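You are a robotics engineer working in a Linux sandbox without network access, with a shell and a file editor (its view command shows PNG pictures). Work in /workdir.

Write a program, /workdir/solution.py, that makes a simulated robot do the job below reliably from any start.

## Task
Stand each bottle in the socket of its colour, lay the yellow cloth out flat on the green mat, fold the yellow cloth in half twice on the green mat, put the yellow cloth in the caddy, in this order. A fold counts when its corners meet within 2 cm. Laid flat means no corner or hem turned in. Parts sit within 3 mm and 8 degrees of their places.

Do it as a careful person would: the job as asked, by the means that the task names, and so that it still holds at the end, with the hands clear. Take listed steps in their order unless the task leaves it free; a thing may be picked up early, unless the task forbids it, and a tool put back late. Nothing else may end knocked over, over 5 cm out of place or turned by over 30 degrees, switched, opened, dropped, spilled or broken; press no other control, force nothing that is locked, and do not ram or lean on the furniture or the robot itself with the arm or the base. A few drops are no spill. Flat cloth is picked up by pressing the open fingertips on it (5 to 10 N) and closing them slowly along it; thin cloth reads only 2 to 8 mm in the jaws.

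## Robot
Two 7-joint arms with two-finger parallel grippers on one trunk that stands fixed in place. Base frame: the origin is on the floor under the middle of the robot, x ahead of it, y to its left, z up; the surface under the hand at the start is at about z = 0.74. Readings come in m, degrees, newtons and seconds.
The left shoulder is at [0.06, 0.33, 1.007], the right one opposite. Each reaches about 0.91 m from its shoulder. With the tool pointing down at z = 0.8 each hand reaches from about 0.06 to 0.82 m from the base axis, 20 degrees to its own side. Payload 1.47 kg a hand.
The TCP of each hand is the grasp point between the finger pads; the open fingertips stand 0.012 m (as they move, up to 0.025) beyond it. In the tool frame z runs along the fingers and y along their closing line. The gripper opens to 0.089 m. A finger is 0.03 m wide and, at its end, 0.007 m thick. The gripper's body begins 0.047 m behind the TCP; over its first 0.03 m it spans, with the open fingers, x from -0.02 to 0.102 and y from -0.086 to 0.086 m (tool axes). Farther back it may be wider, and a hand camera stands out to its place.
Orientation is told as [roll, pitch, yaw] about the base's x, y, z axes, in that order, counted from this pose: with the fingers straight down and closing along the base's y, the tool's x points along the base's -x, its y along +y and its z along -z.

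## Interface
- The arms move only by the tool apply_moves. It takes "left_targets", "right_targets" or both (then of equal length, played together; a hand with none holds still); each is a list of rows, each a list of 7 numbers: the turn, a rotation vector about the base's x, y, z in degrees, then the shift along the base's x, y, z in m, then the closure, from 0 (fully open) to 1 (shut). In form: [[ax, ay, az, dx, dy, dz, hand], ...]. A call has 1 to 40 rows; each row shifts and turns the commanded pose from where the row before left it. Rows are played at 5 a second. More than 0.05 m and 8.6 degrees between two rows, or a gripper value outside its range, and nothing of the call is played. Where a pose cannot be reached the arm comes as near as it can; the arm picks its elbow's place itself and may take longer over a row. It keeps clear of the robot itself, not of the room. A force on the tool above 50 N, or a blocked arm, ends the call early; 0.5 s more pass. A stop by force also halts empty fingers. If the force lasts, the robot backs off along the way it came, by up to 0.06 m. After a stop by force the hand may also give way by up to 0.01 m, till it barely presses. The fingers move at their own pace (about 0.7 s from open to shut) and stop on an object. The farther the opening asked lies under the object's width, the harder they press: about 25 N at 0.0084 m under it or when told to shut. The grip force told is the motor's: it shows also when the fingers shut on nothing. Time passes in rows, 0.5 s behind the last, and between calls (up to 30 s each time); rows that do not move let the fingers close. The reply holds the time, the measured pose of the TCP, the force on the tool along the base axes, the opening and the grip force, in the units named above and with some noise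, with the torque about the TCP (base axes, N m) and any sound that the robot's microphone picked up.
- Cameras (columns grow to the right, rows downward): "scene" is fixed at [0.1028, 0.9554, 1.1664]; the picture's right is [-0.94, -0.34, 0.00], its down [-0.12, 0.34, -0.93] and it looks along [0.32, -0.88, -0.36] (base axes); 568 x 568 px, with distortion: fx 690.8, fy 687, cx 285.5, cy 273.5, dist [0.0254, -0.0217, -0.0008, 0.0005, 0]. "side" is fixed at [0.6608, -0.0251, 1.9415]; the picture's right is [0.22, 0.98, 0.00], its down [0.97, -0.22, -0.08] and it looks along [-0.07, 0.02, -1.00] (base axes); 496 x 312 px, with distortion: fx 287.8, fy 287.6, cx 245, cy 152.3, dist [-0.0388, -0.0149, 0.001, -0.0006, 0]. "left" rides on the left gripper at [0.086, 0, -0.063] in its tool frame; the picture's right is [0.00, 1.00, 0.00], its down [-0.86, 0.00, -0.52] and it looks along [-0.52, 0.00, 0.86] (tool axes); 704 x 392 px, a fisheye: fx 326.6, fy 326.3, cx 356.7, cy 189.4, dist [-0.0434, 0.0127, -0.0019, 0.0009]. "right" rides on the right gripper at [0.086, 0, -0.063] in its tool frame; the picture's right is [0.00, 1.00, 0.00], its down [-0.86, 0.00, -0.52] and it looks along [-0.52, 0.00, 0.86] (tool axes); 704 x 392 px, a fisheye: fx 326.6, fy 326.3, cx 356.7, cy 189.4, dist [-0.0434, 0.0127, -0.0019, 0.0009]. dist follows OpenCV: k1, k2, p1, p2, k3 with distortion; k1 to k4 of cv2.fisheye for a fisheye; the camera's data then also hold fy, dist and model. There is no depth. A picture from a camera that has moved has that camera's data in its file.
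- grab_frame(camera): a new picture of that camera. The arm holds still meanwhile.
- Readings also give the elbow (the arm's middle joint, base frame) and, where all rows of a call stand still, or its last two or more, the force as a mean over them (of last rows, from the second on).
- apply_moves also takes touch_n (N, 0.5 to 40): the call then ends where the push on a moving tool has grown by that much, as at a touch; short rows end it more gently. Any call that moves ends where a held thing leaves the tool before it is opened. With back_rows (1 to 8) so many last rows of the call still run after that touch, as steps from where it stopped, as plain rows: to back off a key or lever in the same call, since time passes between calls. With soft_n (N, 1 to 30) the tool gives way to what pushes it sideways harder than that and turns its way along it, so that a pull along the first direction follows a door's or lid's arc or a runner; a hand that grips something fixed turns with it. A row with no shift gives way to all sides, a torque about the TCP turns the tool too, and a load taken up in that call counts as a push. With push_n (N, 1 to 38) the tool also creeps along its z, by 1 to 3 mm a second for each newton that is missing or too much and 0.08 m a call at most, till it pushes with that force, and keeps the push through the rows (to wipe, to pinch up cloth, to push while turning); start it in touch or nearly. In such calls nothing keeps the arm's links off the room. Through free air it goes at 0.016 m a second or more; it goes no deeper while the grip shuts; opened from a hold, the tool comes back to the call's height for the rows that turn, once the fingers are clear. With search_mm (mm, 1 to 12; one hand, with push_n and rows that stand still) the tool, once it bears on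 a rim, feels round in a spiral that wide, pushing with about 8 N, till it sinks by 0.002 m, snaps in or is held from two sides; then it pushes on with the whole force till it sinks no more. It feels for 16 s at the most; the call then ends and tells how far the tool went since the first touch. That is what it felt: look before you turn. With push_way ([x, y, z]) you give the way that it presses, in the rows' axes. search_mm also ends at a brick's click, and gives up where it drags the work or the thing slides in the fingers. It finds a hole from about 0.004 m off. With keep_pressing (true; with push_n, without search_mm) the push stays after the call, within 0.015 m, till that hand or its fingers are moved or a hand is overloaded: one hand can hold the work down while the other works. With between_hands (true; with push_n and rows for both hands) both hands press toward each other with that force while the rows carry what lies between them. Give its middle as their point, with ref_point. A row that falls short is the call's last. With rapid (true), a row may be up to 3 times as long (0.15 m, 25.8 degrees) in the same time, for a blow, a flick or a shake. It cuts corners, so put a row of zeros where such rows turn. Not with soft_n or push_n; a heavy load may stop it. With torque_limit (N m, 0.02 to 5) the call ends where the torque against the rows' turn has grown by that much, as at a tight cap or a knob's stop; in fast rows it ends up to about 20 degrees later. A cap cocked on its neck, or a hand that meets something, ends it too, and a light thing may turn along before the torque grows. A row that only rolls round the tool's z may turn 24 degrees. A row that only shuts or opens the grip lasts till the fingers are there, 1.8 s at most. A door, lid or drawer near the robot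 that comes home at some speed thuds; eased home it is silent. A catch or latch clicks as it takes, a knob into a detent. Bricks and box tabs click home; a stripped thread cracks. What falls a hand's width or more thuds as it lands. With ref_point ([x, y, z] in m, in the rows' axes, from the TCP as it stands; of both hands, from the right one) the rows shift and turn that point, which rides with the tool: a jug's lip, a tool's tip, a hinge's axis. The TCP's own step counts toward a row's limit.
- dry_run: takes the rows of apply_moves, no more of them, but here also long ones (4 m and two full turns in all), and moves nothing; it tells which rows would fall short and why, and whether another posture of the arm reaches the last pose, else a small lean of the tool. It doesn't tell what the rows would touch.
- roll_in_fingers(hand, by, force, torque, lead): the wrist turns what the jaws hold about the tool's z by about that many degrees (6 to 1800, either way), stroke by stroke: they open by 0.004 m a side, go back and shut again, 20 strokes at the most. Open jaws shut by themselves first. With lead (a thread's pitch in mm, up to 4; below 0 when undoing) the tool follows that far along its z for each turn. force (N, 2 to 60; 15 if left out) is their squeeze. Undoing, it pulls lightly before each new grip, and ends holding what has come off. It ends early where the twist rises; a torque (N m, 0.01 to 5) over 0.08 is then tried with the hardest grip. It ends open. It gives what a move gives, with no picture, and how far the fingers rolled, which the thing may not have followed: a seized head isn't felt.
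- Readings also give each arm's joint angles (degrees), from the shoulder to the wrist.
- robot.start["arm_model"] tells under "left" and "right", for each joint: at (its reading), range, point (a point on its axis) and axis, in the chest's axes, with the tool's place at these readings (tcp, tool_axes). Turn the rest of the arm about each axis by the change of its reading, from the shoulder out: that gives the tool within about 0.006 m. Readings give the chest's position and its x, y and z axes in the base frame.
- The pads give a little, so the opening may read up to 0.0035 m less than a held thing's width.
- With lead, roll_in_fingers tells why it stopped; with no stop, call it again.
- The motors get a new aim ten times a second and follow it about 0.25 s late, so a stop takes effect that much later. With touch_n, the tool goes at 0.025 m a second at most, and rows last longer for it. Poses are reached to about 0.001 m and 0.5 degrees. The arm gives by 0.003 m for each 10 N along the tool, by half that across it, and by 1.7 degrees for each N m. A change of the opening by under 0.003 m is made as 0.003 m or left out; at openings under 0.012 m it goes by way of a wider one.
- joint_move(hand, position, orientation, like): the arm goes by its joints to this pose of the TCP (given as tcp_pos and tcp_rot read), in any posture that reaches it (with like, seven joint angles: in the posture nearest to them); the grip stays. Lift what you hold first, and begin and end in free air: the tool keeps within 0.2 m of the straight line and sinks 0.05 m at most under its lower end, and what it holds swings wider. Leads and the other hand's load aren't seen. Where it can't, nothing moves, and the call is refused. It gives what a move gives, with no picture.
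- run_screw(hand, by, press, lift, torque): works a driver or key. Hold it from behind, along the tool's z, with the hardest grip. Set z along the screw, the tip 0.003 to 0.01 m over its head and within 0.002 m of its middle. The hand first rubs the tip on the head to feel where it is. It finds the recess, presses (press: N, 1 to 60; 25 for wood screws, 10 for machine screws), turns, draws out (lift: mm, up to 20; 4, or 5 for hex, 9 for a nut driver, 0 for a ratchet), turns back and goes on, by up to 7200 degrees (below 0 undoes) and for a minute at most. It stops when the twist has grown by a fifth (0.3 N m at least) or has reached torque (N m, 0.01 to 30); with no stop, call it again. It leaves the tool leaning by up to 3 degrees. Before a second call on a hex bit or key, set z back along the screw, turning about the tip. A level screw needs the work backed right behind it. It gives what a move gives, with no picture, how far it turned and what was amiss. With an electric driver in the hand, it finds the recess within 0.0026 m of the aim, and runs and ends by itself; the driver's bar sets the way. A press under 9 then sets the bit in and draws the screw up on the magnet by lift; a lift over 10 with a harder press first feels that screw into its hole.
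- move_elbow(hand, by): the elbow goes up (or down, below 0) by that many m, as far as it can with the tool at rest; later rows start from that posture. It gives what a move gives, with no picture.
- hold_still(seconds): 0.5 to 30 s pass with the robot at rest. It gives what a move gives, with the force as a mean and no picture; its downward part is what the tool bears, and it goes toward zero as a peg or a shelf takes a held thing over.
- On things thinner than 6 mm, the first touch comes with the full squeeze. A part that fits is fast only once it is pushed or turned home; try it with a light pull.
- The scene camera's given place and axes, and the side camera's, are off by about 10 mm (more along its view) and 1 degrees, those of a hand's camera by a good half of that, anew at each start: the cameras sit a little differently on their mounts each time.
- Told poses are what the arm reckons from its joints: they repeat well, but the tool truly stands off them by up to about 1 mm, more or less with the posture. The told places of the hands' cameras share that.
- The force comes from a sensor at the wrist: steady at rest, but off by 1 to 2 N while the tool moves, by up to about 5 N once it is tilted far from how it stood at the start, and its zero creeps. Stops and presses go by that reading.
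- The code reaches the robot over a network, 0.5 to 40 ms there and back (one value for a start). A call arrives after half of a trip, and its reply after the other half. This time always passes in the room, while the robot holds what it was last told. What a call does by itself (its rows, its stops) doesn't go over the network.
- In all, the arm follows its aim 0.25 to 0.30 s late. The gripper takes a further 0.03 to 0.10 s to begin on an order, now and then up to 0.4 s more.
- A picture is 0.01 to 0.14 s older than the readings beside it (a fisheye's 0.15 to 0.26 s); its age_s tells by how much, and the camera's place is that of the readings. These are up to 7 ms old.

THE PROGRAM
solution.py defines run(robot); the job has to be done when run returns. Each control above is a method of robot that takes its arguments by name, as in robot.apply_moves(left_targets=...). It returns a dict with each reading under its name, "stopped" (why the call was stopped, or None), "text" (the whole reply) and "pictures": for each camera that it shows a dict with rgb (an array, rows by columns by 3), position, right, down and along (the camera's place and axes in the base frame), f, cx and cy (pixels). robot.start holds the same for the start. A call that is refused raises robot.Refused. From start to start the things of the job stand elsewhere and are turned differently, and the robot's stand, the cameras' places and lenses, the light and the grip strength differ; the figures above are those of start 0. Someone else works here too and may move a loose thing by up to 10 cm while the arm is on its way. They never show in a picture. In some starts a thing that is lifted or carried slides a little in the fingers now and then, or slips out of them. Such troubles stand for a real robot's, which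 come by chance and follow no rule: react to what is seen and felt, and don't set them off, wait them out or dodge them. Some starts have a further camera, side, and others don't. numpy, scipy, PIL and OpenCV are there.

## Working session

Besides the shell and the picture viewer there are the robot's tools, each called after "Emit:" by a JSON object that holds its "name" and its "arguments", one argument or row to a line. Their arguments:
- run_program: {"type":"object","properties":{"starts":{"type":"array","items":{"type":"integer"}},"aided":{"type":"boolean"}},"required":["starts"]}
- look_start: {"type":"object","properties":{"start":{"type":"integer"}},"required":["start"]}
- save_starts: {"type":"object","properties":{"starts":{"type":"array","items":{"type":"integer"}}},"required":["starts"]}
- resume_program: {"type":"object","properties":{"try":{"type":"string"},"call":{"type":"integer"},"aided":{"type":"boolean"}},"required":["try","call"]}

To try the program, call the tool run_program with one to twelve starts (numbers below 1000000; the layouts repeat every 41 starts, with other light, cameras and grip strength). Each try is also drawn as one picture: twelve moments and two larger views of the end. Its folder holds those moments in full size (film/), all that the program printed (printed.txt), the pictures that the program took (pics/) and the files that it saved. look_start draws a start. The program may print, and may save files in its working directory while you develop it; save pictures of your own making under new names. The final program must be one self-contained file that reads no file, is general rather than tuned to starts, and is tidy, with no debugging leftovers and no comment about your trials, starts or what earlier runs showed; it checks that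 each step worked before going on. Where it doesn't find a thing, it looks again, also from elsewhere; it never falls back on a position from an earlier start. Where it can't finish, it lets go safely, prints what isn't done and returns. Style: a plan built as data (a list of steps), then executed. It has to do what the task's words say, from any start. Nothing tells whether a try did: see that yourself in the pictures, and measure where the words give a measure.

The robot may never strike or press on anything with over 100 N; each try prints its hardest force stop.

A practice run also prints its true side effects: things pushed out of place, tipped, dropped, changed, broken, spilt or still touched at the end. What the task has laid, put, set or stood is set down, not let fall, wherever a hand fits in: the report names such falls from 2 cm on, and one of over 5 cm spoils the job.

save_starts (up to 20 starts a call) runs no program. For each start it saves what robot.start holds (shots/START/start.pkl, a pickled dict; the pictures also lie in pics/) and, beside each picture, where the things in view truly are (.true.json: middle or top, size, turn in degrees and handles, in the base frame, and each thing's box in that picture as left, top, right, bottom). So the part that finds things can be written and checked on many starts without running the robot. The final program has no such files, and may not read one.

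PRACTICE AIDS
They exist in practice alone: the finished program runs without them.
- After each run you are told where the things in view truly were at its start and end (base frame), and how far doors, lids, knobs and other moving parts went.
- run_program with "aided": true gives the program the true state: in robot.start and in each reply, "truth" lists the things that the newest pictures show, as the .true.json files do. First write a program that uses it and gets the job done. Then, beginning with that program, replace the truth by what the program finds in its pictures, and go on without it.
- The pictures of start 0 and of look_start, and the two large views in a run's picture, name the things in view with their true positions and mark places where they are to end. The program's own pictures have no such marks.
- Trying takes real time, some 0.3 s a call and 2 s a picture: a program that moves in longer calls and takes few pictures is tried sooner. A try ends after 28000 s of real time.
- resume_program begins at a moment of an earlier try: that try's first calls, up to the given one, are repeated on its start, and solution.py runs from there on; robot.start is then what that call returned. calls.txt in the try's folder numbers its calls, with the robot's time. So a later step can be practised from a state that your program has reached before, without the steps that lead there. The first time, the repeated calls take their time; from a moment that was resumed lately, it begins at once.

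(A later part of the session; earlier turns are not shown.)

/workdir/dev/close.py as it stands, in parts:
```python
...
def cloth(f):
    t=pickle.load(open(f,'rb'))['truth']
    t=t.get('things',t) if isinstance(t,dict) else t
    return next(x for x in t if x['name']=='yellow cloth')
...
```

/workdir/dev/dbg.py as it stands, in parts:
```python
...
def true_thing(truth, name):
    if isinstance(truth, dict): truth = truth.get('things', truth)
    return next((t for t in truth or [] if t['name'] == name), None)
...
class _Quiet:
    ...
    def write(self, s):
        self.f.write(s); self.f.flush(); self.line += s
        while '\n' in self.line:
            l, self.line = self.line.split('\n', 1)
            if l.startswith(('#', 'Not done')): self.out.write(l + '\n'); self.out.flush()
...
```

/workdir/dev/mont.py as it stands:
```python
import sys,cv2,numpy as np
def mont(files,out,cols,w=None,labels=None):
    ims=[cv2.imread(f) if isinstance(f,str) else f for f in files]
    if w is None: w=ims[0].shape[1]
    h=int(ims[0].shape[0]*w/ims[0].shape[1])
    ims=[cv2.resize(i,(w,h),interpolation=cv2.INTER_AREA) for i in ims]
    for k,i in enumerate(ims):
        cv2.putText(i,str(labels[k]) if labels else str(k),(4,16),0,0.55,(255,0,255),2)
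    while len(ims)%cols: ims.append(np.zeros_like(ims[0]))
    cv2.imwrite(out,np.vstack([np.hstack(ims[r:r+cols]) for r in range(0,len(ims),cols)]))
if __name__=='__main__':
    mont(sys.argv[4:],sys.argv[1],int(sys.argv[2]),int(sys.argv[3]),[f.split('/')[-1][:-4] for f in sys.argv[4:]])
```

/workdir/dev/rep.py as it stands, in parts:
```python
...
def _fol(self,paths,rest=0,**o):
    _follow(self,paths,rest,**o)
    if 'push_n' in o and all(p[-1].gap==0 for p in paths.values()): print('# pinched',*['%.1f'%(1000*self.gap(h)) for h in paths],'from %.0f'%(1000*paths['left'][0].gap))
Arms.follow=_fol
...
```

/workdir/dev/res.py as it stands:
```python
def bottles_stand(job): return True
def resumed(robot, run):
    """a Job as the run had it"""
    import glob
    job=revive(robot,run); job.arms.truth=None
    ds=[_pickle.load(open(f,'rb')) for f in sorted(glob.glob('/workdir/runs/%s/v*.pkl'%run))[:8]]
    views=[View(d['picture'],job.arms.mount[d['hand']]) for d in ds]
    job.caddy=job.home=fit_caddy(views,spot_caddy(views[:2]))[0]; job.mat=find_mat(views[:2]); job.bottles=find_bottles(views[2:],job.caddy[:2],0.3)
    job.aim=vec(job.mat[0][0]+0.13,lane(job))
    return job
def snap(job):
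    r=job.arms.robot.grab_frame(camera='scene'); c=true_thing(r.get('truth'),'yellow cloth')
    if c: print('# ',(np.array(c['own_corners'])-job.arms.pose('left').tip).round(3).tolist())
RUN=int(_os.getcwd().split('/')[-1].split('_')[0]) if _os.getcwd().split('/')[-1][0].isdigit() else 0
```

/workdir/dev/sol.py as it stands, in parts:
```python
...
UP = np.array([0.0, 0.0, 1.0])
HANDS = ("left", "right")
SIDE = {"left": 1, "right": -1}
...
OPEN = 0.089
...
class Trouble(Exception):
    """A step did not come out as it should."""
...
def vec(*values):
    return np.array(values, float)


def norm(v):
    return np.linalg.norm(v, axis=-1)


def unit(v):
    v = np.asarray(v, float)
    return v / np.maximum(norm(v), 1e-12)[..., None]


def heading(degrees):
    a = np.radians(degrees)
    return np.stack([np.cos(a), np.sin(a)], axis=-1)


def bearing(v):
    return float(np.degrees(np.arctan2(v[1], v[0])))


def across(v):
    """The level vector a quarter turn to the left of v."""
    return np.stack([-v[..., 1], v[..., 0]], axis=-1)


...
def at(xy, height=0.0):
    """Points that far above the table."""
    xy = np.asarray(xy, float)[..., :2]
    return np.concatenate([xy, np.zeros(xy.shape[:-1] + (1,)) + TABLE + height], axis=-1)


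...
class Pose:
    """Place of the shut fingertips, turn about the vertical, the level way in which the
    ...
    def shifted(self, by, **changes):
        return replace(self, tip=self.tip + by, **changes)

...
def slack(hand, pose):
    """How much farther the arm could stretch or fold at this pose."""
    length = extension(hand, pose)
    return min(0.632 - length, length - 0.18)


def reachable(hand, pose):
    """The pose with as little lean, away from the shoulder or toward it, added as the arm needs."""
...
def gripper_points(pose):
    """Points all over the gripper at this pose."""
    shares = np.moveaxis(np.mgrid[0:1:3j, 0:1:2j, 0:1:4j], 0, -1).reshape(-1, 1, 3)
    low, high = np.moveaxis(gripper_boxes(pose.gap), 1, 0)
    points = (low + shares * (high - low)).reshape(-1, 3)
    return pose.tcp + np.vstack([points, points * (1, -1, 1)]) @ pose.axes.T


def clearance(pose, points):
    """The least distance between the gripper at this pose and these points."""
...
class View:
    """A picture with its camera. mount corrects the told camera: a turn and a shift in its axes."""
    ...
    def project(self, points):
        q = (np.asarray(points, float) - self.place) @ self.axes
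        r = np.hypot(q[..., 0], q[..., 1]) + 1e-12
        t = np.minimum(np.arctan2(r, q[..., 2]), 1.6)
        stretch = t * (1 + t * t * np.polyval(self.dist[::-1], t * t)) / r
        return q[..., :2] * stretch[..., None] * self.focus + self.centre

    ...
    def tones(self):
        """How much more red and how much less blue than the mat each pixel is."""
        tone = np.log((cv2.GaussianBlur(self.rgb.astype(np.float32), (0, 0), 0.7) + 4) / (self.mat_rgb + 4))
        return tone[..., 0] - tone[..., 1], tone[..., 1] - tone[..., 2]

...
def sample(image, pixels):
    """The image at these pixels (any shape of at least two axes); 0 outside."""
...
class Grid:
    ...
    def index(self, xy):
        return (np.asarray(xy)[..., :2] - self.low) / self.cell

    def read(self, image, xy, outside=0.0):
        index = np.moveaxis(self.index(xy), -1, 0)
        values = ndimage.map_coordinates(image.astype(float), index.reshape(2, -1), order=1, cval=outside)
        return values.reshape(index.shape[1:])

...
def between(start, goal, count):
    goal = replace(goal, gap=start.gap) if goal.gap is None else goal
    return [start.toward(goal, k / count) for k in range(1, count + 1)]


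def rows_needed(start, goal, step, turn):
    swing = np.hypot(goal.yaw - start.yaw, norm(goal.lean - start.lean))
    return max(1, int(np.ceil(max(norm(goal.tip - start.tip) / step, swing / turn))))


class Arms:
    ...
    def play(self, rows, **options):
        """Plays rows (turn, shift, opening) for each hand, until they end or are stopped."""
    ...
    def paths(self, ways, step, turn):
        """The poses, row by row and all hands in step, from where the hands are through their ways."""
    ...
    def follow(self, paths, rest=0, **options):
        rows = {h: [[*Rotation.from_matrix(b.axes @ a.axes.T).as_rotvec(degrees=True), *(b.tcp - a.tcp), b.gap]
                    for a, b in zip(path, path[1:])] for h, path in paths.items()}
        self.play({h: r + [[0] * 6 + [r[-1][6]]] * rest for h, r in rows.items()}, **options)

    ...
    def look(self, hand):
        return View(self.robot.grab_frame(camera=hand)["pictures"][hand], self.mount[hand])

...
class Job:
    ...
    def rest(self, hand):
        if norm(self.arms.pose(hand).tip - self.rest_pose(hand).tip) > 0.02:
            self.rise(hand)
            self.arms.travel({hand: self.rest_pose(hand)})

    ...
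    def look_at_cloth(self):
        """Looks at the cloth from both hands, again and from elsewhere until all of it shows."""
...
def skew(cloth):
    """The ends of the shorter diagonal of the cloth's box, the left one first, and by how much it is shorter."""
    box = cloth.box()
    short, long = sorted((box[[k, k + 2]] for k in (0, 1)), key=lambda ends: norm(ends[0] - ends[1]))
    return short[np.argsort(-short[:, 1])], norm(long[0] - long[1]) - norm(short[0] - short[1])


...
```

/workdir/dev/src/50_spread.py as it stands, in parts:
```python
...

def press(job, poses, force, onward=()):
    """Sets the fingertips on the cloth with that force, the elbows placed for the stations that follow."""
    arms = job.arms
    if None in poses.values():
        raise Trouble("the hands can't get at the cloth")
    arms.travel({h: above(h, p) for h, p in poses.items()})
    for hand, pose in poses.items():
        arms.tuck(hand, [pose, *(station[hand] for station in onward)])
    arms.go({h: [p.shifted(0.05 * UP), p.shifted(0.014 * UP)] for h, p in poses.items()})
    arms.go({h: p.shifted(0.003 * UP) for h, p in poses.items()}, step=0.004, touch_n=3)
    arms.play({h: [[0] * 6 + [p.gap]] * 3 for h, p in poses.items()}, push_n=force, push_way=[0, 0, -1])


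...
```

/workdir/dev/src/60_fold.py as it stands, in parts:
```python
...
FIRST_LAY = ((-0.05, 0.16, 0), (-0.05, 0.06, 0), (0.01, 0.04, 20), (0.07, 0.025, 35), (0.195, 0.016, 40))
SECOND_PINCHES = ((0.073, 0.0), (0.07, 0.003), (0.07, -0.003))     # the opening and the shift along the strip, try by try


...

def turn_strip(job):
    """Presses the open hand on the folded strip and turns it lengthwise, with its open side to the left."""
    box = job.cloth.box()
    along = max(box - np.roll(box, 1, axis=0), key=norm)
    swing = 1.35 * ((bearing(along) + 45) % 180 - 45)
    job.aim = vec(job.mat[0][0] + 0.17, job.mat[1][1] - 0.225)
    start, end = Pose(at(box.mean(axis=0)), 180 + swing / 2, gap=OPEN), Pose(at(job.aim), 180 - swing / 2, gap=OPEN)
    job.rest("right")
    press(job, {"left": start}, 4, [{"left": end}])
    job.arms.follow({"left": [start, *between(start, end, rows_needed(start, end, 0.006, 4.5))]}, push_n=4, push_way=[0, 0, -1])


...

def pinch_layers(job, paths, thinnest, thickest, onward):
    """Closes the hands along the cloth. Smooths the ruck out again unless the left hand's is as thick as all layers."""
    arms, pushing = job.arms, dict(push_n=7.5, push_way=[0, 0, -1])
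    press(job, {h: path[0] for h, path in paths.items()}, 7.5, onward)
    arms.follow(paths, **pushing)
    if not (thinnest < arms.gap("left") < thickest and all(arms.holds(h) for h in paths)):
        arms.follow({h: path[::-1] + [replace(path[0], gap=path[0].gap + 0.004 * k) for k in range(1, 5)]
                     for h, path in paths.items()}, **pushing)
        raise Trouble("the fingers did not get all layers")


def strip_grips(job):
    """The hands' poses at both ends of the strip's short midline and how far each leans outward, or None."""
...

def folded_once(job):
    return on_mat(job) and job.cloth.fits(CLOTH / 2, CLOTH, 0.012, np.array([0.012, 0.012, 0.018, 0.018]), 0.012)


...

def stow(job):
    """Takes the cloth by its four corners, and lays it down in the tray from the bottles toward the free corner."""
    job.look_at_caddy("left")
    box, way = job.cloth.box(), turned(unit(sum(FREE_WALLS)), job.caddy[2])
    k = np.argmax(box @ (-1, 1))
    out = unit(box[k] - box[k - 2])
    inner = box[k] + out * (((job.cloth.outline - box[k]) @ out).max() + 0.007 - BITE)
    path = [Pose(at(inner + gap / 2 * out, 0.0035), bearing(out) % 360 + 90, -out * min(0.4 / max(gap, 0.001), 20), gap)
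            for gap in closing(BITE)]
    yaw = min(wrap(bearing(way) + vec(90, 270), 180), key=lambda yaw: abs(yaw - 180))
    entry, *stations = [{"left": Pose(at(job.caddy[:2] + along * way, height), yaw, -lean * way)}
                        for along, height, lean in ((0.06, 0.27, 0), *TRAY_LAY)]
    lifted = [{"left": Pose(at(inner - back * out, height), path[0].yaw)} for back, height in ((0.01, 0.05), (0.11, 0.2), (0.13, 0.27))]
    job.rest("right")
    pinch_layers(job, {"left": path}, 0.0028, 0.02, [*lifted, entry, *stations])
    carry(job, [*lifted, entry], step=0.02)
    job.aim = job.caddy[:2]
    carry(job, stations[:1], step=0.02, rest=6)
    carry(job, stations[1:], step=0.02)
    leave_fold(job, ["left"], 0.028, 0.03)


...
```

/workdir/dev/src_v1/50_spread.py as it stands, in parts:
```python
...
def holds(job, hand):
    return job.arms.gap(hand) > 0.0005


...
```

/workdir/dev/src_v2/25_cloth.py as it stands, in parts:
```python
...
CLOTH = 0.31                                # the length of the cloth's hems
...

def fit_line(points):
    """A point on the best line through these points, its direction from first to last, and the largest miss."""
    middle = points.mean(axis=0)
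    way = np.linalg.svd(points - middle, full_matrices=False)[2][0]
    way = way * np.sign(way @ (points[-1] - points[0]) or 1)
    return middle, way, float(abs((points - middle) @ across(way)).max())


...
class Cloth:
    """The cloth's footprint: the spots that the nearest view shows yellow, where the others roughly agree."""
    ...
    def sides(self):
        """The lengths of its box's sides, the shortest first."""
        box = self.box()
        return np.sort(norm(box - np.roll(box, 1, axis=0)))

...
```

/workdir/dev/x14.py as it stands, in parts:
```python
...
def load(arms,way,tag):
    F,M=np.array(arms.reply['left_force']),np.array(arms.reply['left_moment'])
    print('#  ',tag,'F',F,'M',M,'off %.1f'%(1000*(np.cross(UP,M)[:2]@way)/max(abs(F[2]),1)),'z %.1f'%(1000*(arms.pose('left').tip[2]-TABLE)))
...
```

View /workdir/dev/m1.png

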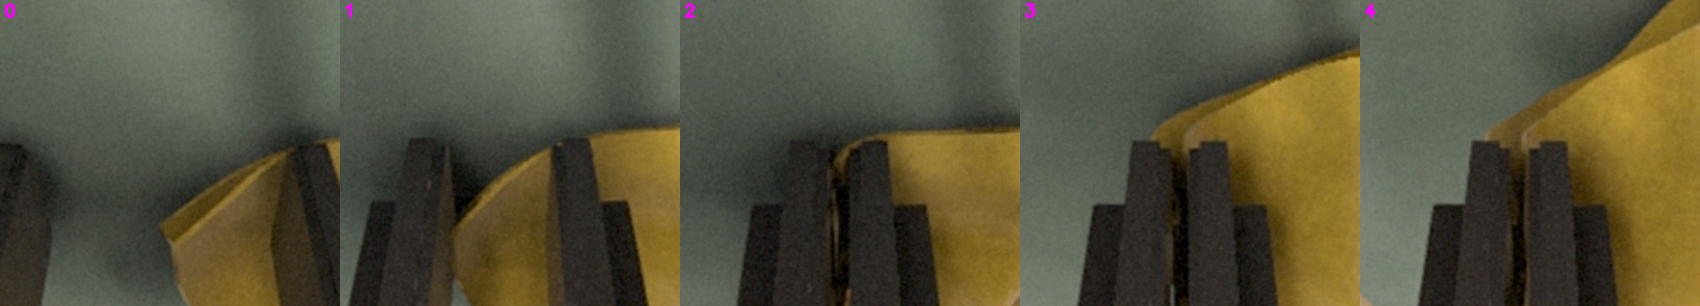

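```bash
cd /workdir; cp -r dev/src dev/src_v3; python3 - <<'EOF'
s=open('dev/src/60_fold.py').read()
s=s.replace("SECOND_PINCHES = ((0.073, 0.0), (0.07, 0.003), (0.07, -0.003))     # the opening and the shift along the strip, try by try\n","""FLAPS = (0.034, 0.037, 0.031)               # how much of the strip's end stands up between the fingers, try by try
FOLD_PINCH = 0.05                           # the opening that rucks up the folded edge
INSET = {"left": 0.015, "right": 0.013}     # from the strip's sides to the fingers' middles
STRIP_AXIS = -18.0                          # so turned, the strip's corners are within both hands' reach
""")
i=s.index('def turn_strip'); j=s.index('def folded_once')
new='''def strip_place(job):
    return vec(max(job.mat[0][0] + 0.19, 0.46), job.mat[1][1] - 0.165)


def strip_turn(job):
    """How far the strip has to turn clockwise."""
    box = job.cloth.box()
    return (bearing(max(box - np.roll(box, 1, axis=0), key=norm)) - STRIP_AXIS + 45) % 180 - 45


def turn_strip(job):
    """Presses the open hand on the folded strip and turns it lengthwise, with its open side to the left."""
    middle, swing, job.aim = job.cloth.box().mean(axis=0), 1.3 * strip_turn(job), strip_place(job)
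    start = Pose(at(middle), 180 + swing / 2, gap=OPEN)
    end = Pose(at(job.aim + 0.007 * unit(job.aim - middle)), 180 - swing / 2, gap=OPEN)
    job.rest("right")
    press(job, {"left": start}, 4, [{"left": end}])
    job.arms.follow({"left": [start, *between(start, end, rows_needed(start, end, 0.006, 4.5))]}, push_n=4, push_way=[0, 0, -1])


def lies_lengthwise(job):
    return folded_once(job) and abs(strip_turn(job)) < 7 and norm(job.cloth.box().mean(axis=0) - strip_place(job)) < 0.014


class Strip:
    """The once folded cloth, and the hands' poses along its two sides."""

    def __init__(self, cloth):
        box = cloth.box()
        near_left, near_right, far_right, far_left = np.roll(box, -np.argmax(box @ (-1, 1)), axis=0)
        self.near, self.far = {"left": near_left, "right": near_right}, {"left": far_left, "right": far_right}
        self.way = unit(far_left + far_right - near_left - near_right)
        self.side = across(self.way)

    def length(self, hand):
        return norm(self.far[hand] - self.near[hand])

    def pose(self, hand, along, gap=0.0, height=0.0, inward=0.0, roll=2.0, pitch=0.0):
        """The hand that far along its side, its fingers closing lengthwise, leaning inward by roll and onward by pitch."""
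        across_strip = -SIDE[hand] * self.side
        xy = self.near[hand] + along * unit(self.far[hand] - self.near[hand]) + (INSET[hand] + inward) * across_strip
        return reachable(hand, Pose(at(xy, height), bearing(self.way) + 270 * SIDE[hand], roll * across_strip + pitch * self.way, gap))

    def pinning(self, hand, flap):
        """The hand's way from pinning the strip with its far finger to holding the flap before it."""
        return [self.pose(hand, flap - gap / 2, gap, pitch=1.6) for gap in closing(flap + 0.014)]


def closing(gap):
    return (*np.arange(gap, 0.011, -0.004), 0.0)


def close_on_flap(job, hand, path):
    job.arms.follow({hand: path}, push_n=7, push_way=[0, 0, -1])
    if not job.arms.holds(hand):
        raise Trouble("the fingers missed the strip's end")


def grip_strip(job, strip, flap):
    """Takes both near corners by their faces: one hand pins a corner, the other peels the end up, and the first one shuts."""
    arms, pushing = job.arms, dict(push_n=7.5, push_way=[0, 0, -1])
    pins = {hand: strip.pinning(hand, flap) for hand in HANDS}
    ruck = [strip.pose("right", 0.028, gap, roll=1) for gap in closing(FOLD_PINCH)]
    press(job, {"left": pins["left"][0], "right": ruck[0]}, 7.5, fold_stations(strip, flap))
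    arms.follow({"right": ruck}, **pushing)
    peel = [{"right": strip.pose("right", flap + ahead, 0.0, height, inward, 300 * height)}
            for ahead, height, inward in ((0.0, 0.03, 0.005), (0.045, 0.06, 0.034))]
    carry(job, peel, step=0.012, rest=1)
    close_on_flap(job, "left", pins["left"])
    carry(job, [peel[0], {"right": ruck[-1].shifted(0.003 * UP)}], step=0.012)
    arms.follow({"right": ruck[::-1]}, **pushing)
    arms.go({"right": [ruck[0].shifted(0.02 * UP), pins["right"][0].shifted(0.02 * UP)]})
    touch_down(job, {"right": pins["right"][0]}, 7.5)
    carry(job, [{"left": strip.pose("left", flap + ahead, 0.0, height, inward, 300 * height)}
                for ahead, height, inward in ((0.0, 0.03, 0.005), (0.035, 0.055, 0.028))], step=0.012, rest=2)
    left_lying = yellow_share(arms.look("left"), strip.near["left"] + 0.01 * (strip.way - strip.side), 0.012)
    close_on_flap(job, "right", pins["right"])
    return left_lying


def fold_stations(strip, flap):
    """The hands' way over the strip's middle to its far end."""
    stations = []
    for angle in (140, 115, 90, 60, 35, 15, 0):
        swing = heading(angle) * (0.48 + 0.5 / abs(heading(angle)).sum() if angle else 1)
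        stations.append({h: strip.pose(h, strip.length(h) / 2 + swing[0] * (strip.length(h) / 2 - flap), 0.0,
                                       0.007 + swing[1] * (strip.length(h) / 2 - flap), roll=4) for h in HANDS})
    return stations


def fold_second(job):
    """Takes the strip by its near corners and lays them on the far ones."""
    arms, strip, flap = job.arms, Strip(job.cloth), FLAPS[job.pinches % len(FLAPS)]
    job.pinches += 1
    print("#  lying", grip_strip(job, strip, flap))
    job.aim = (strip.far["left"] + strip.far["right"]) / 2 - CLOTH / 4 * strip.way
    carry(job, fold_stations(strip, flap), step=0.015)
    gap = flap + 0.014
    arms.play({h: [[0, 0, 0, *(gap / 8 * strip.way), 0.001, gap]] * 4 for h in HANDS})
    arms.go({h: reachable(h, arms.pose(h).shifted(0.06 * UP)) for h in HANDS}, step=0.015)


'''
s=s[:i]+new+s[j:]
s=s.replace('''def stow(job):''','''def pinch_layers(job, paths, thinnest, thickest, onward):
    """Closes the hands along the cloth. Smooths the ruck out again unless the left hand's is as thick as all layers."""
    arms, pushing = job.arms, dict(push_n=7.5, push_way=[0, 0, -1])
    press(job, {h: path[0] for h, path in paths.items()}, 7.5, onward)
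    arms.follow(paths, **pushing)
    if not (thinnest < arms.gap("left") < thickest and all(arms.holds(h) for h in paths)):
        arms.follow({h: path[::-1] + [replace(path[0], gap=path[0].gap + 0.004 * k) for k in range(1, 5)]
                     for h, path in paths.items()}, **pushing)
        raise Trouble("the fingers did not get all layers")


def stow(job):''')
open('dev/src/60_fold.py','w').write(s)
s=open('dev/src/50_spread.py').read()
s=s.replace('''    arms.go({h: [p.shifted(0.05 * UP), p.shifted(0.014 * UP)] for h, p in poses.items()})
    arms.go({h: p.shifted(0.003 * UP) for h, p in poses.items()}, step=0.004, touch_n=3)
    arms.play({h: [[0] * 6 + [p.gap]] * 3 for h, p in poses.items()}, push_n=force, push_way=[0, 0, -1])
''','''    arms.go({h: [p.shifted(0.05 * UP), p.shifted(0.014 * UP)] for h, p in poses.items()})
    touch_down(job, poses, force)
''').replace('''def press(job, poses, force, onward=()):''','''def touch_down(job, poses, force):
    job.arms.go({h: p.shifted(0.003 * UP) for h, p in poses.items()}, step=0.004, touch_n=3)
    job.arms.play({h: [[0] * 6 + [p.gap]] * 3 for h, p in poses.items()}, push_n=force, push_way=[0, 0, -1])


def press(job, poses, force, onward=()):''')
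open('dev/src/50_spread.py','w').write(s)
s=open('dev/src/25_cloth.py').read()
s=s.replace('''def fit_line(points):''','''def yellow_share(view, xy, radius):
    """How much of the mat round xy shows yellow."""
    spots = xy + radius * np.linspace(0.2, 1, 5)[:, None, None] * heading(np.arange(0, 360, 30))
    return float((sample(view.tones()[1], view.project(at(spots))) > 0.4).mean())


def fit_line(points):''')
open('dev/src/25_cloth.py','w').write(s)
s=open('dev/rep.py').read()
s=s.replace("""'from %.0f'%(1000*paths['left'][0].gap))""","""'from %.0f'%(1000*[*paths.values()][0][0].gap))""")
open('dev/rep.py','w').write(s)
EOF
cat > dev/x15.py <<'EOF'
def final(job): print('# ',(1000*(np.array(true_thing(job.arms.truth,'yellow cloth')['own_corners'])-(0,0,.74))).round().tolist())
def saved_look(job,run,a):
    ds=[_pickle.load(open('/workdir/runs/%s/v%03d.pkl'%(run,k),'rb')) for k in (a,a+1)]
    job.cloth=Cloth([View(d['picture'],d['mount']) for d in ds],job.mat); job.aim=job.cloth.middle
_cof=close_on_flap
def close_on_flap(job,hand,path):
    job.arms.look(hand); snap(job,'up '+hand); _cof(job,hand,path); snap(job,'shut')
_carry=carry
def carry(job,st,**o):
    _carry(job,st,**o)
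    if len(st)==7: snap(job,'down'); job.arms.look('left'); job.arms.look('right')
def go(robot):
    job=resumed(robot,'045_start44'); saved_look(job,'122_start44',3); LAST[0]='fold_second'
    fold_second(job); job.arms.look('left'); job.arms.look('right'); job.look_at_cloth(); final(job)
def run(robot):
    try: go(robot)
    except Trouble as e: print('# TROUBLE',e, open('log.txt').read().split('\n')[-2][-150:])
EOF
dev/mk.sh dev/rep.py dev/res.py dev/snap.py dev/x15.py; python3 -c "import solution"; rm -f log.txt
```

```text
Traceback (most recent call last):
  File "<string>", line 1, in <module>
    import solution
  File "/workdir/solution.py", line 1816, in <module>
    START=int(_os.getcwd().split('start')[-1]); VAR=START//41
ValueError: invalid literal for int() with base 10: '/workdir'
```

Emit:
{"name": "resume_program", "arguments": {
  "try": "122_start44",
  "call": 152,
  "aided": true
}}

```text
start 44: the program ran to its end; ended at 340 s after 44 calls; force stops 0; side effects: none; picture: runs/123_start44/film.png
truly, at the start (base frame, m): bike wash bottle middle [0.318, -0.117, 0.803], turned -110.0 degrees; wet lube bottle middle [0.31, -0.039, 0.799], turned -97.0 degrees; chain cleaner bottle middle [0.32, 0.035, 0.798], turned -84.0 degrees; dry lube bottle middle [0.422, 0.037, 0.799], turned -70.0 degrees; frame polish bottle middle [0.415, -0.035, 0.794], turned -70.0 degrees; tyre sealant bottle middle [0.424, -0.115, 0.801], turned -70.0 degrees; yellow cloth middle [0.466, 0.319, 0.761], its own corners [[0.502, 0.196, 0.743], [0.498, 0.315, 0.741], [0.348, 0.428, 0.741], [0.551, 0.316, 0.746]], 30% lying open; green mat top [0.51, 0.125, 0.74], turned -90.0 degrees; caddy top [0.375, -0.041, 0.744], turned -90.0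 degrees; folded red jersey middle [0.405, -0.375, 0.771], turned -89.0 degrees; folded red jersey middle [0.415, -0.371, 0.75], turned -91.0 degrees; care caddy middle [0.41, -0.075, 0.755], turned -90.0 degrees
truly, at the end (base frame, m): bike wash bottle middle [0.318, -0.117, 0.803], turned -110.0 degrees; wet lube bottle middle [0.31, -0.039, 0.799], turned -97.0 degrees; chain cleaner bottle middle [0.32, 0.035, 0.798], turned -84.0 degrees; dry lube bottle middle [0.422, 0.037, 0.799], turned -70.0 degrees; frame polish bottle middle [0.415, -0.035, 0.794], turned -70.0 degrees; tyre sealant bottle middle [0.424, -0.115, 0.801], turned -70.0 degrees; yellow cloth middle [0.522, 0.293, 0.745], its own corners [[0.622, 0.345, 0.741], [0.613, 0.331, 0.743], [0.614, 0.332, 0.741], [0.605, 0.349, 0.745]], 27% lying open; green mat top [0.51, 0.125, 0.74], turned -90.0 degrees; caddy top [0.375, -0.041, 0.744], turned -90.0 degrees; new bearing middle [0.538, 0.613, 0.762], turned -90.0 degrees; scrap tin middle [0.625, 0.575, 0.754], turned -90.0 degrees; red junior jersey middle [0.724, 0.35, 0.772], its own corners (two of the hem, then the upper outer ends) [[0.647, 0.343, 0.741], [0.718, 0.353, 0.741], [0.772, 0.251, 0.741], [0.668, 0.426, 0.741]], the middle of its top edge [0.807, 0.327, 0.745], 20% lying open; care caddy middle [0.41, -0.075, 0.755], turned -90.0 degrees; short black stem middle [0.73, 0.623, 0.778], turned 0.0 degrees
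# pinched 6.3 from 50
#  up left g47.4 0,9,19 287,-84,10 288,-83,9 -1,8,9 D302
# pinched 4.4 from 48
#  shut g4.4 3,7,25 265,-78,8 266,-77,7 0,6,14 D278
#  up right g3.3 5,12,22 237,-44,-43 238,-42,-44 3,9,12 D248
# pinched 3.3 from 48
#  shut g3.3 5,12,22 237,-44,-43 238,-42,-44 3,9,12 D248
#  lying 0.0
#  down g3.3 2,8,24 20,-12,2 21,-11,1 1,6,14 D35
# look 9 fold_second A0.28 box 155 158 166 173 f11 s7 |0.27 z 1 3 1 5 d 20 xy 20 t339
#  [[622.0, 345.0, 1.0], [613.0, 331.0, 3.0], [614.0, 332.0, 1.0], [605.0, 349.0, 5.0]]
```

```bash
cd /workdir/dev; cat > seq.py <<'EOF'
import glob,cv2,sys,numpy as np
from mont import mont
# seq.py cols runs...: all hand pictures in order, cut round the fingers
ims=[]
for r in sys.argv[2:]:
    r,_,sl=r.partition(':'); fs=[f for f in sorted(glob.glob('/workdir/runs/%s*/pics/*.png'%r),key=lambda f:int(f.split('/')[-1].split('_')[0])) if 'left' in f or 'right' in f]
    if sl: fs=eval('fs[%s]'%sl)
    ims+=[cv2.resize(cv2.imread(f)[110:390,197:517],None,fx=1.15,fy=1.15,interpolation=cv2.INTER_CUBIC) for f in fs]
mont([np.uint8(255*(i/255.)**0.75) for i in ims],'m1.png',int(sys.argv[1]))
EOF
python3 seq.py 4 123::8
```

```text
(no output)
```

View /workdir/dev/m1.png

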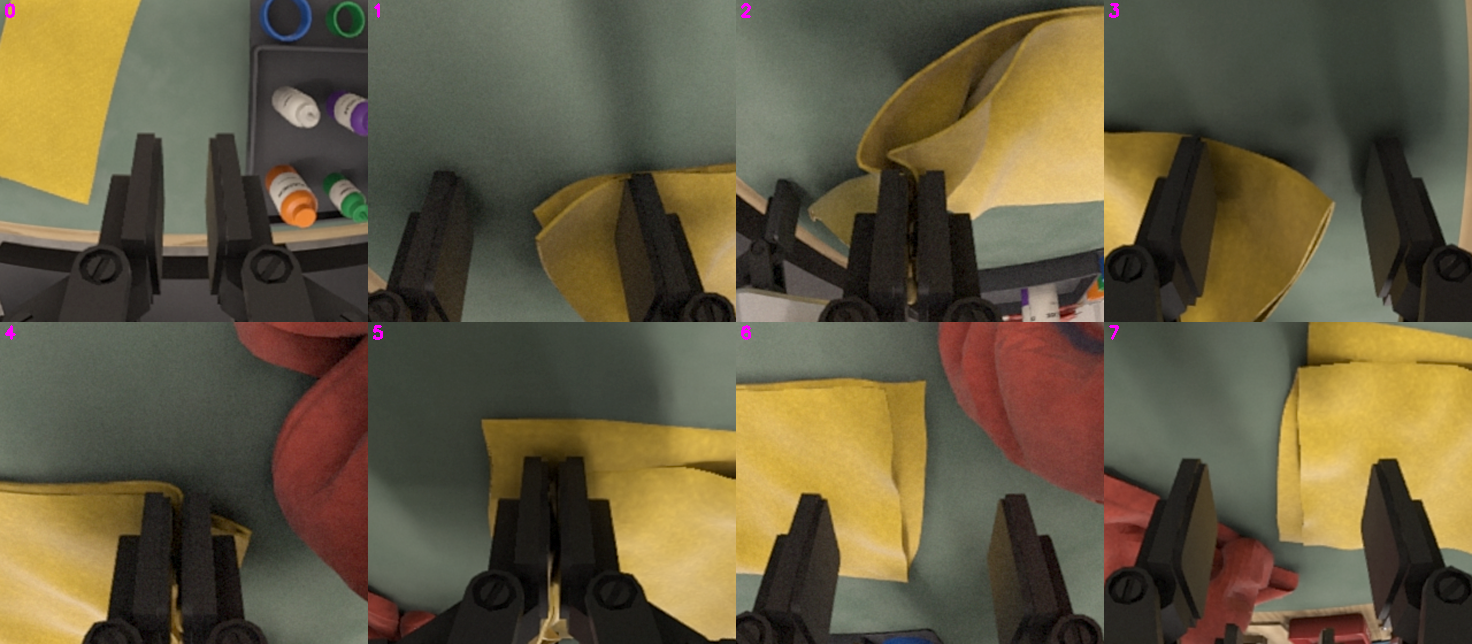

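```bash
cd /workdir; cut -c1-250 runs/123_start44/log.txt | sed 's/ b\[[^]]*\] p\[[^]]*\]//g' | sed -n 5,40p; cd dev; python3 - <<'EOF'
import pickle,sys,numpy as np
np.set_printoptions(suppress=True,precision=4)
from sol import *
ds=[pickle.load(open('/workdir/runs/122_start44/v%03d.pkl'%k,'rb')) for k in (3,4)]
c=Cloth([View(d['picture'],d['mount']) for d in ds],(vec(0.24,-0.25),vec(0.78,0.5))); print(c.box())
print([t['own_corners'] for t in ds[1]['truth'] if t['name']=='yellow cloth'])
EOF
```

```text
   . n3 t280.3 r1 l[0.3618, 0.4406, 0.9313] y234 l[7.0, -2.0] F[0.0, -0.1, -0.1] g39.2 r[0.3523, 0.254, 0.9314] y-258 l[6.0, 1.0] F[0.0, -0.3, 0.4] g41.1 
   . n3 t281.6 r1 l[0.3354, 0.4244, 0.8962] y249 l[2.0, -2.0] F[0.0, -0.2, 0.2] g46.2 r[0.3249, 0.2794, 0.8964] y-279 l[2.0, 1.0] F[0.2, -0.1, 0.3] g48.1 
   . n1 t283.1 r1 l[0.3271, 0.4191, 0.8846] y254 l[1.0, -2.0] F[-0.2, -0.4, -0.2] g46.2 r[0.315, 0.2887, 0.8848] y-286 l[0.0, 1.0] F[0.0, -0.1, 0.2] g50.7 
   . n4 t284.8 r1 l[0.3273, 0.4196, 0.755] y254 l[1.0, -2.0] F[0.2, -0.1, -0.4] g46.2 r[0.3145, 0.2885, 0.754] y-286 l[0.0, 1.0] F[0.0, 0.0, 0.7] g50.7 
   . n4 t286.2 r2 l[0.3267, 0.4194, 0.7422] y254 l[1.0, -2.0] F[0.1, -0.1, -0.1] g46.2 r[0.3142, 0.2892, 0.7423] y-286 l[0.0, 1.0] F[0.0, -0.1, 0.3] g50.7 
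   . n3 t287.9 r6 l[0.3282, 0.4191, 0.7396] y254 l[1.0, -2.0] F[-1.1, -1.0, 9.0] g47.4 r[0.315, 0.2906, 0.7393] y-286 l[0.0, 1.0] F[-1.3, -1.6, 7.3] g49.6 
   . n10 t295.6 r34 r[0.3158, 0.2913, 0.7417] y-286 l[1.0, 2.0] F[0.9, 0.4, 7.4] g6.3 
# pinched 6.3 from 50
   . n10 t298.1 r13 r[0.3724, 0.3052, 0.7931] y-286 l[5.0, 17.0] F[-1.0, 0.8, -0.2] g3.3 
#  up left g47.4 0,9,19 287,-84,10 288,-83,9 -1,8,9 D302
   . n10 t301.4 r17 l[0.3503, 0.4134, 0.7421] y254 l[1.0, -2.0] F[-1.3, -0.7, 6.3] g4.4 
# pinched 4.4 from 48
#  shut g4.4 3,7,25 265,-78,8 266,-77,7 0,6,14 D278
   . n8 t303.7 r13 r[0.3156, 0.2909, 0.7472] y-286 l[1.0, 2.0] F[1.3, 2.5, 5.2] g3.7 
   . n10 t306.9 r10 r[0.315, 0.2905, 0.7388] y-286 l[1.0, 2.0] F[0.2, -0.2, 5.5] g50.7 
   . n2 t308.4 r4 r[0.2973, 0.2927, 0.7563] y-286 l[2.0, 1.0] F[-0.1, -0.3, 0.2] g47.7 
   . n4 t309.9 r3 r[0.2966, 0.2937, 0.7425] y-286 l[2.0, 1.0] F[-0.1, -0.2, 0.3] g47.7 
   . n3 t311.1 r3 r[0.2977, 0.2945, 0.7388] y-286 l[2.0, 1.0] F[-1.3, -2.7, 7.6] g48.1 
   . n10 t313.6 r8 l[0.3745, 0.3761, 0.7929] y254 l[-5.0, -16.0] F[0.0, 0.0, 0.1] g3.3 
#  up right g3.3 5,12,22 237,-44,-43 238,-42,-44 3,9,12 D248
   . n10 t317.0 r10 r[0.3195, 0.289, 0.7407] y-286 l[2.0, 2.0] F[-1.6, 0.6, 6.5] g3.3 
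# pinched 3.3 from 48
#  shut g3.3 5,12,22 237,-44,-43 238,-42,-44 3,9,12 D248
#  lying 0.0
   . n29 t323.5 r16 l[0.5928, 0.3441, 0.7473] y254 l[-1.0, -4.0] F[0.1, -0.2, 0.3] g3.3 r[0.5508, 0.2181, 0.7431] y-286 l[3.0, 6.0] F[-0.2, 0.0, 2.1] g3.0 
#  down g3.3 2,8,24 20,-12,2 21,-11,1 1,6,14 D35
   . n4 t325.1 r5 l[0.6155, 0.3377, 0.7516] y254 l[-1.0, -4.0] F[-0.1, -0.5, -0.2] g47.7 r[0.5734, 0.2107, 0.7452] y-286 l[3.0, 6.0] F[-0.3, -0.1, -0.1] g47.7 
   . n4 t326.5 r4 l[0.6157, 0.3376, 0.8123] y254 l[-1.0, -4.0] F[0.3, -0.1, 0.0] g47.7 r[0.5748, 0.2103, 0.8057] y-286 l[5.0, 8.0] F[-0.3, -0.4, 0.2] g47.7 
   . n3 t327.9 r2 l[0.6155, 0.3375, 0.9075] y254 l[-1.0, -4.0] F[0.0, -0.1, -0.3] g47.7 r[0.5744, 0.2105, 0.906] y-286 l[7.0, 11.0] F[0.0, -0.2, 0.2] g47.7 
   . n1 t329.0 r1 l[0.6155, 0.3373, 0.9393] y254 l[-1.0, -4.0] F[-0.3, -0.2, -0.3] g47.7 r[0.5738, 0.2108, 0.9412] y-286 l[8.0, 11.0] F[-0.7, 0.1, 0.6] g47.7 
   . n3 t331.0 r1 l[0.5966, 0.363, 0.9635] y239 l[4.0, -3.0] F[0.0, -0.2, -0.2] g41.4 r[0.5634, 0.1936, 0.9636] y-265 l[11.0, 9.0] F[-0.3, -0.2, 0.2] g40.3 
   . n3 t333.1 r1 l[0.5768, 0.3889, 0.9875] y224 l[8.0, -2.0] F[0.2, -0.3, 0.0] g33.7 r[0.5519, 0.1768, 0.988] y-244 l[14.0, 7.0] F[-0.5, -0.2, 0.2] g34.8 
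   . n3 t335.0 r1 l[0.5583, 0.4142, 1.0122] y210 l[13.0, -2.0] F[0.1, -0.2, -0.3] g27.8 r[0.5412, 0.1597, 1.0117] y-223 l[16.0, 5.0] F[-0.3, -0.4, 0.2] g26.6 
   . n3 t336.9 r1 l[0.5393, 0.44, 1.036] y195 l[18.0, -1.0] F[-0.2, -0.1, -0.2] g19.6 r[0.5305, 0.1419, 1.0353] y-201 l[19.0, 2.0] F[-0.4, -0.4, 0.4] g20.7 
   . tuck right [-92.0, -38.0, 120.0, 72.0, 24.0, 70.0, 55.0] [-93.0, -37.0, 122.0, 72.0, 22.0, 69.0, 56.0] [[0.11, -0.13, 1.22], [0.16, -0.2, 1.27]] t337.9 r1 
   . n5 t339.5 r1 l[0.5204, 0.465, 1.06] y180 l[22.0, 0.0] F[-0.2, -0.4, -0.4] g13.7 r[0.5195, 0.1247, 1.0589] y-180 l[22.0, 0.0] F[-0.7, -0.5, 0.5] g13.7 
[[0.2843 0.2844]
 [0.5793 0.1978]
 [0.6291 0.3489]
 [0.3216 0.4366]]
[[[0.323, 0.433, 0.75], [0.623, 0.341, 0.75], [0.624, 0.342, 0.749], [0.326, 0.431, 0.744]]]
```

```bash
cd /workdir; python3 - <<'EOF'
s=open('dev/src/60_fold.py').read()
i=s.index('    def pose(self, hand, along'); j=s.index('def closing(gap)')
s=s[:i]+'''    def pose(self, hand, along, height=0.0, inward=0.0, roll=2.0, skew=1.0):
        """The shut hand that far along its side, leaning inward by roll, its pads turned by that share of their skew."""
        toward_middle = -SIDE[hand] * self.side
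        xy = self.near[hand] + along * unit(self.far[hand] - self.near[hand]) + (INSET[hand] + inward) * toward_middle
        yaw = bearing(self.way) + SIDE[hand] * (270 + skew * SKEW[hand])
        return reachable(hand, Pose(at(xy, height), yaw, roll * toward_middle, 0.0))

    def gathering(self, hand, along, gap, pitch, **changes):
        """The hand's way from that opening to shut, with its far finger staying that far along its side."""
        shut = self.pose(hand, along, **changes)
        onward = heading(shut.yaw - 270 * SIDE[hand])
        return [shut.shifted(np.append(-g / 2 * onward, 0), gap=g, lean=shut.lean + pitch * onward) for g in closing(gap)]


'''+s[j:]
s=s.replace('''STRIP_AXIS =''','''SKEW = {"left": 22.0, "right": 0.0}         # the pads lie along the crease that forms as the end is peeled up
STRIP_AXIS =''')
s=s.replace('''    pins = {hand: strip.pinning(hand, flap) for hand in HANDS}
    ruck = [strip.pose("right", 0.028, gap, roll=1) for gap in closing(FOLD_PINCH)]
''','''    pins = {hand: strip.gathering(hand, flap, flap + 0.016, 1.6) for hand in HANDS}
    ruck = strip.gathering("right", FOLD_PINCH + 0.004, FOLD_PINCH, 0.0, roll=1, skew=0)
''')
s=s.replace('''strip.pose("right", flap + ahead, 0.0, height, inward, 300 * height)}
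            for ahead, height, inward in ((0.0, 0.03, 0.005), (0.045, 0.06, 0.034))]''','''strip.pose("right", flap + ahead, height, inward, 300 * height)}
            for ahead, height, inward in ((0.02, 0.03, 0.005), (0.045, 0.06, 0.032))]''')
s=s.replace('strip.pose("left", flap + ahead, 0.0, height, inward, 300 * height)','strip.pose("left", flap + ahead, height, inward, 300 * height)')
s=s.replace('''        stations.append({h: strip.pose(h, strip.length(h) / 2 + swing[0] * (strip.length(h) / 2 - flap), 0.0,
                                       0.007 + swing[1] * (strip.length(h) / 2 - flap), roll=4) for h in HANDS})''','''        stations.append({h: strip.pose(h, strip.length(h) / 2 + swing[0] * (strip.length(h) / 2 - flap),
                                       0.007 + swing[1] * (strip.length(h) / 2 - flap), roll=4, skew=-swing[0]) for h in HANDS})''')
s=s.replace('''    gap = flap + 0.014
    arms.play({h: [[0, 0, 0, *(gap / 8 * strip.way), 0.001, gap]] * 4 for h in HANDS})''','''    gap = flap + 0.014
    arms.play({h: [[0, 0, 0, *(gap / 8 * heading(arms.pose(h).yaw - 270 * SIDE[h])), 0.001, gap]] * 4 for h in HANDS})''')
open('dev/src/60_fold.py','w').write(s)
EOF
dev/mk.sh dev/rep.py dev/res.py dev/snap.py dev/x15.py; cd dev; python3 - <<'EOF'
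import pickle,sys,numpy as np
np.set_printoptions(suppress=True,precision=4)
from sol import *
ds=[pickle.load(open('/workdir/runs/122_start44/v%03d.pkl'%k,'rb')) for k in (3,4)]
c=Cloth([View(d['picture'],d['mount']) for d in ds],(vec(0.24,-0.25),vec(0.78,0.5))); s=Strip(c); flap=0.034
pins = {hand: s.gathering(hand, flap, flap + 0.016, 1.6) for hand in HANDS}
ruck = s.gathering("right", FOLD_PINCH + 0.004, FOLD_PINCH, 0.0, roll=1, skew=0)
C=lambda a,b:round(min(clearance(a,gripper_points(b)),clearance(b,gripper_points(a))),4)
print([C(pins['left'][0],r) for r in ruck[::5]],[C(pins['left'][-1],r) for r in (ruck[0],ruck[-1],pins['right'][0])],[C(*st.values()) for st in fold_stations(s,flap)],slack('left',pins['left'][0]))
print([C(pins['left'][0],s.pose("right", flap + ahead, height, inward, 300 * height)) for ahead, height, inward in ((0.02, 0.03, 0.005), (0.045, 0.06, 0.032))])
EOF
```

```text
[-0.0044, -0.0009, 0.0041] [0.0028, 0.0041, 0.0047] [0.0154, 0.0176, 0.0215, 0.0178, 0.0163, 0.0192, 0.0208] 0.019123013989834348
[0.0152, 0.0192]
```

```bash
cd /workdir; python3 - <<'EOF'
s=open('dev/src/60_fold.py').read()
s=s.replace('''ruck = strip.gathering("right", FOLD_PINCH + 0.004, FOLD_PINCH, 0.0, roll=1, skew=0)''','''ruck = strip.gathering("right", FOLD_PINCH + 0.004, FOLD_PINCH, 0.0, height=0.0035, inward=0.004, roll=14)''')
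s=s.replace('INSET = {"left": 0.015, "right": 0.013}     #','INSET = 0.018                               #').replace("INSET[hand]","INSET")
s=s.replace("inward=0.0, roll=2.0, skew=1.0","inward=0.0, roll=6.0, skew=1.0").replace(", roll=4, skew=-swing[0]",", skew=-swing[0]")
s=s.replace("((0.02, 0.03, 0.005), (0.045, 0.06, 0.032))","((0.02, 0.03, 0.006), (0.045, 0.06, 0.028))").replace("height, inward, 300 * height)}\n            for ahead, height, inward in ((0.02","height, inward, 18)}\n            for ahead, height, inward in ((0.02")
open('dev/src/60_fold.py','w').write(s)
EOF
dev/mk.sh dev/rep.py dev/res.py dev/snap.py dev/x15.py; cd dev; cat > cl.py <<'EOF'
import pickle,sys,numpy as np
np.set_printoptions(suppress=True,precision=4)
from sol import *
ds=[pickle.load(open('/workdir/runs/122_start44/v%03d.pkl'%k,'rb')) for k in (3,4)]
c=Cloth([View(d['picture'],d['mount']) for d in ds],(vec(0.24,-0.25),vec(0.78,0.5))); s=Strip(c); flap=0.034
pins = {hand: s.gathering(hand, flap, flap + 0.016, 1.6) for hand in HANDS}
ruck = s.gathering("right", FOLD_PINCH + 0.004, FOLD_PINCH, 0.0, height=0.0035, inward=0.004, roll=14)
C=lambda a,b:round(min(clearance(a,gripper_points(b)),clearance(b,gripper_points(a))),4)
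print([C(pins['left'][0],r) for r in ruck[::5]],[C(pins['left'][-1],r) for r in (ruck[0],ruck[-1],pins['right'][0])],[C(*st.values()) for st in fold_stations(s,flap)],slack('left',pins['left'][0]))
print([C(pins['left'][0],s.pose("right", flap + ahead, height, inward, 18)) for ahead, height, inward in ((0.02, 0.03, 0.006), (0.045, 0.06, 0.028))])
EOF
python3 cl.py
```

```text
[0.0163, 0.0195, 0.0251] [0.0264, 0.0258, 0.0123] [0.0154, 0.0176, 0.0216, 0.0178, 0.0163, 0.0174, 0.0189] 0.028686219957090753
[0.0339, 0.0244]
```

Emit:
{"name": "resume_program", "arguments": {
  "try": "122_start44",
  "call": 152,
  "aided": true
}}

```text
start 44: the program ran to its end; ended at 328 s after 40 calls; force stops 0; side effects: none; picture: runs/124_start44/film.png
truly, at the start (base frame, m): bike wash bottle middle [0.318, -0.117, 0.803], turned -110.0 degrees; wet lube bottle middle [0.31, -0.039, 0.799], turned -97.0 degrees; chain cleaner bottle middle [0.32, 0.035, 0.798], turned -84.0 degrees; dry lube bottle middle [0.422, 0.037, 0.799], turned -70.0 degrees; frame polish bottle middle [0.415, -0.035, 0.794], turned -70.0 degrees; tyre sealant bottle middle [0.424, -0.115, 0.801], turned -70.0 degrees; yellow cloth middle [0.466, 0.319, 0.761], its own corners [[0.502, 0.196, 0.743], [0.498, 0.315, 0.741], [0.348, 0.428, 0.741], [0.551, 0.316, 0.746]], 30% lying open; green mat top [0.51, 0.125, 0.74], turned -90.0 degrees; caddy top [0.375, -0.041, 0.744], turned -90.0 degrees; folded red jersey middle [0.405, -0.375, 0.771], turned -89.0 degrees; folded red jersey middle [0.415, -0.371, 0.75], turned -91.0 degrees; care caddy middle [0.41, -0.075, 0.755], turned -90.0 degrees
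truly, at the end (base frame, m): bike wash bottle middle [0.318, -0.117, 0.803], turned -110.0 degrees; wet lube bottle middle [0.31, -0.039, 0.799], turned -97.0 degrees; chain cleaner bottle middle [0.32, 0.035, 0.798], turned -84.0 degrees; dry lube bottle middle [0.422, 0.037, 0.799], turned -70.0 degrees; frame polish bottle middle [0.415, -0.035, 0.794], turned -70.0 degrees; tyre sealant bottle middle [0.424, -0.115, 0.801], turned -70.0 degrees; yellow cloth middle [0.527, 0.295, 0.745], its own corners [[0.625, 0.325, 0.753], [0.627, 0.334, 0.75], [0.624, 0.337, 0.748], [0.602, 0.338, 0.748]], 27% lying open; green mat top [0.51, 0.125, 0.74], turned -90.0 degrees; caddy top [0.375, -0.041, 0.744], turned -90.0 degrees; new bearing middle [0.538, 0.613, 0.762], turned -90.0 degrees; scrap tin middle [0.625, 0.575, 0.754], turned -90.0 degrees; red junior jersey middle [0.723, 0.349, 0.772], its own corners (two of the hem, then the upper outer ends) [[0.644, 0.345, 0.741], [0.716, 0.353, 0.741], [0.772, 0.251, 0.741], [0.668, 0.426, 0.741]], the middle of its top edge [0.807, 0.327, 0.745], 21% lying open; short black stem middle [0.73, 0.623, 0.778], turned 0.0 degrees; care caddy middle [0.41, -0.075, 0.755], turned -90.0 degrees
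# pinched 5.9 from 50
#  up left g50.0 2,5,17 295,-66,10 296,-65,9 -4,1,3 D307
# pinched 2.2 from 50
#  shut g2.2 -1,11,24 270,-69,8 271,-67,7 -1,2,7 D283
#  up right g2.2 1,14,23 247,-33,-43 248,-32,-44 0,4,6 D260
# pinched 3.0 from 50
#  shut g2.2 1,14,23 247,-33,-43 248,-32,-44 0,4,6 D260
#  lying 0.0
#  down g2.2 4,8,24 30,-5,2 32,-5,0 1,3,6 D39
# look 9 fold_second A0.27 box 154 157 160 167 f6 s1 |0.27 z 13 10 8 8 d 27 xy 26 t327
#  [[625.0, 325.0, 13.0], [627.0, 334.0, 10.0], [624.0, 337.0, 8.0], [602.0, 338.0, 8.0]]
```

```bash
cd /workdir/dev; python3 seq.py 4 124:1:9
```

```text
(no output)
```

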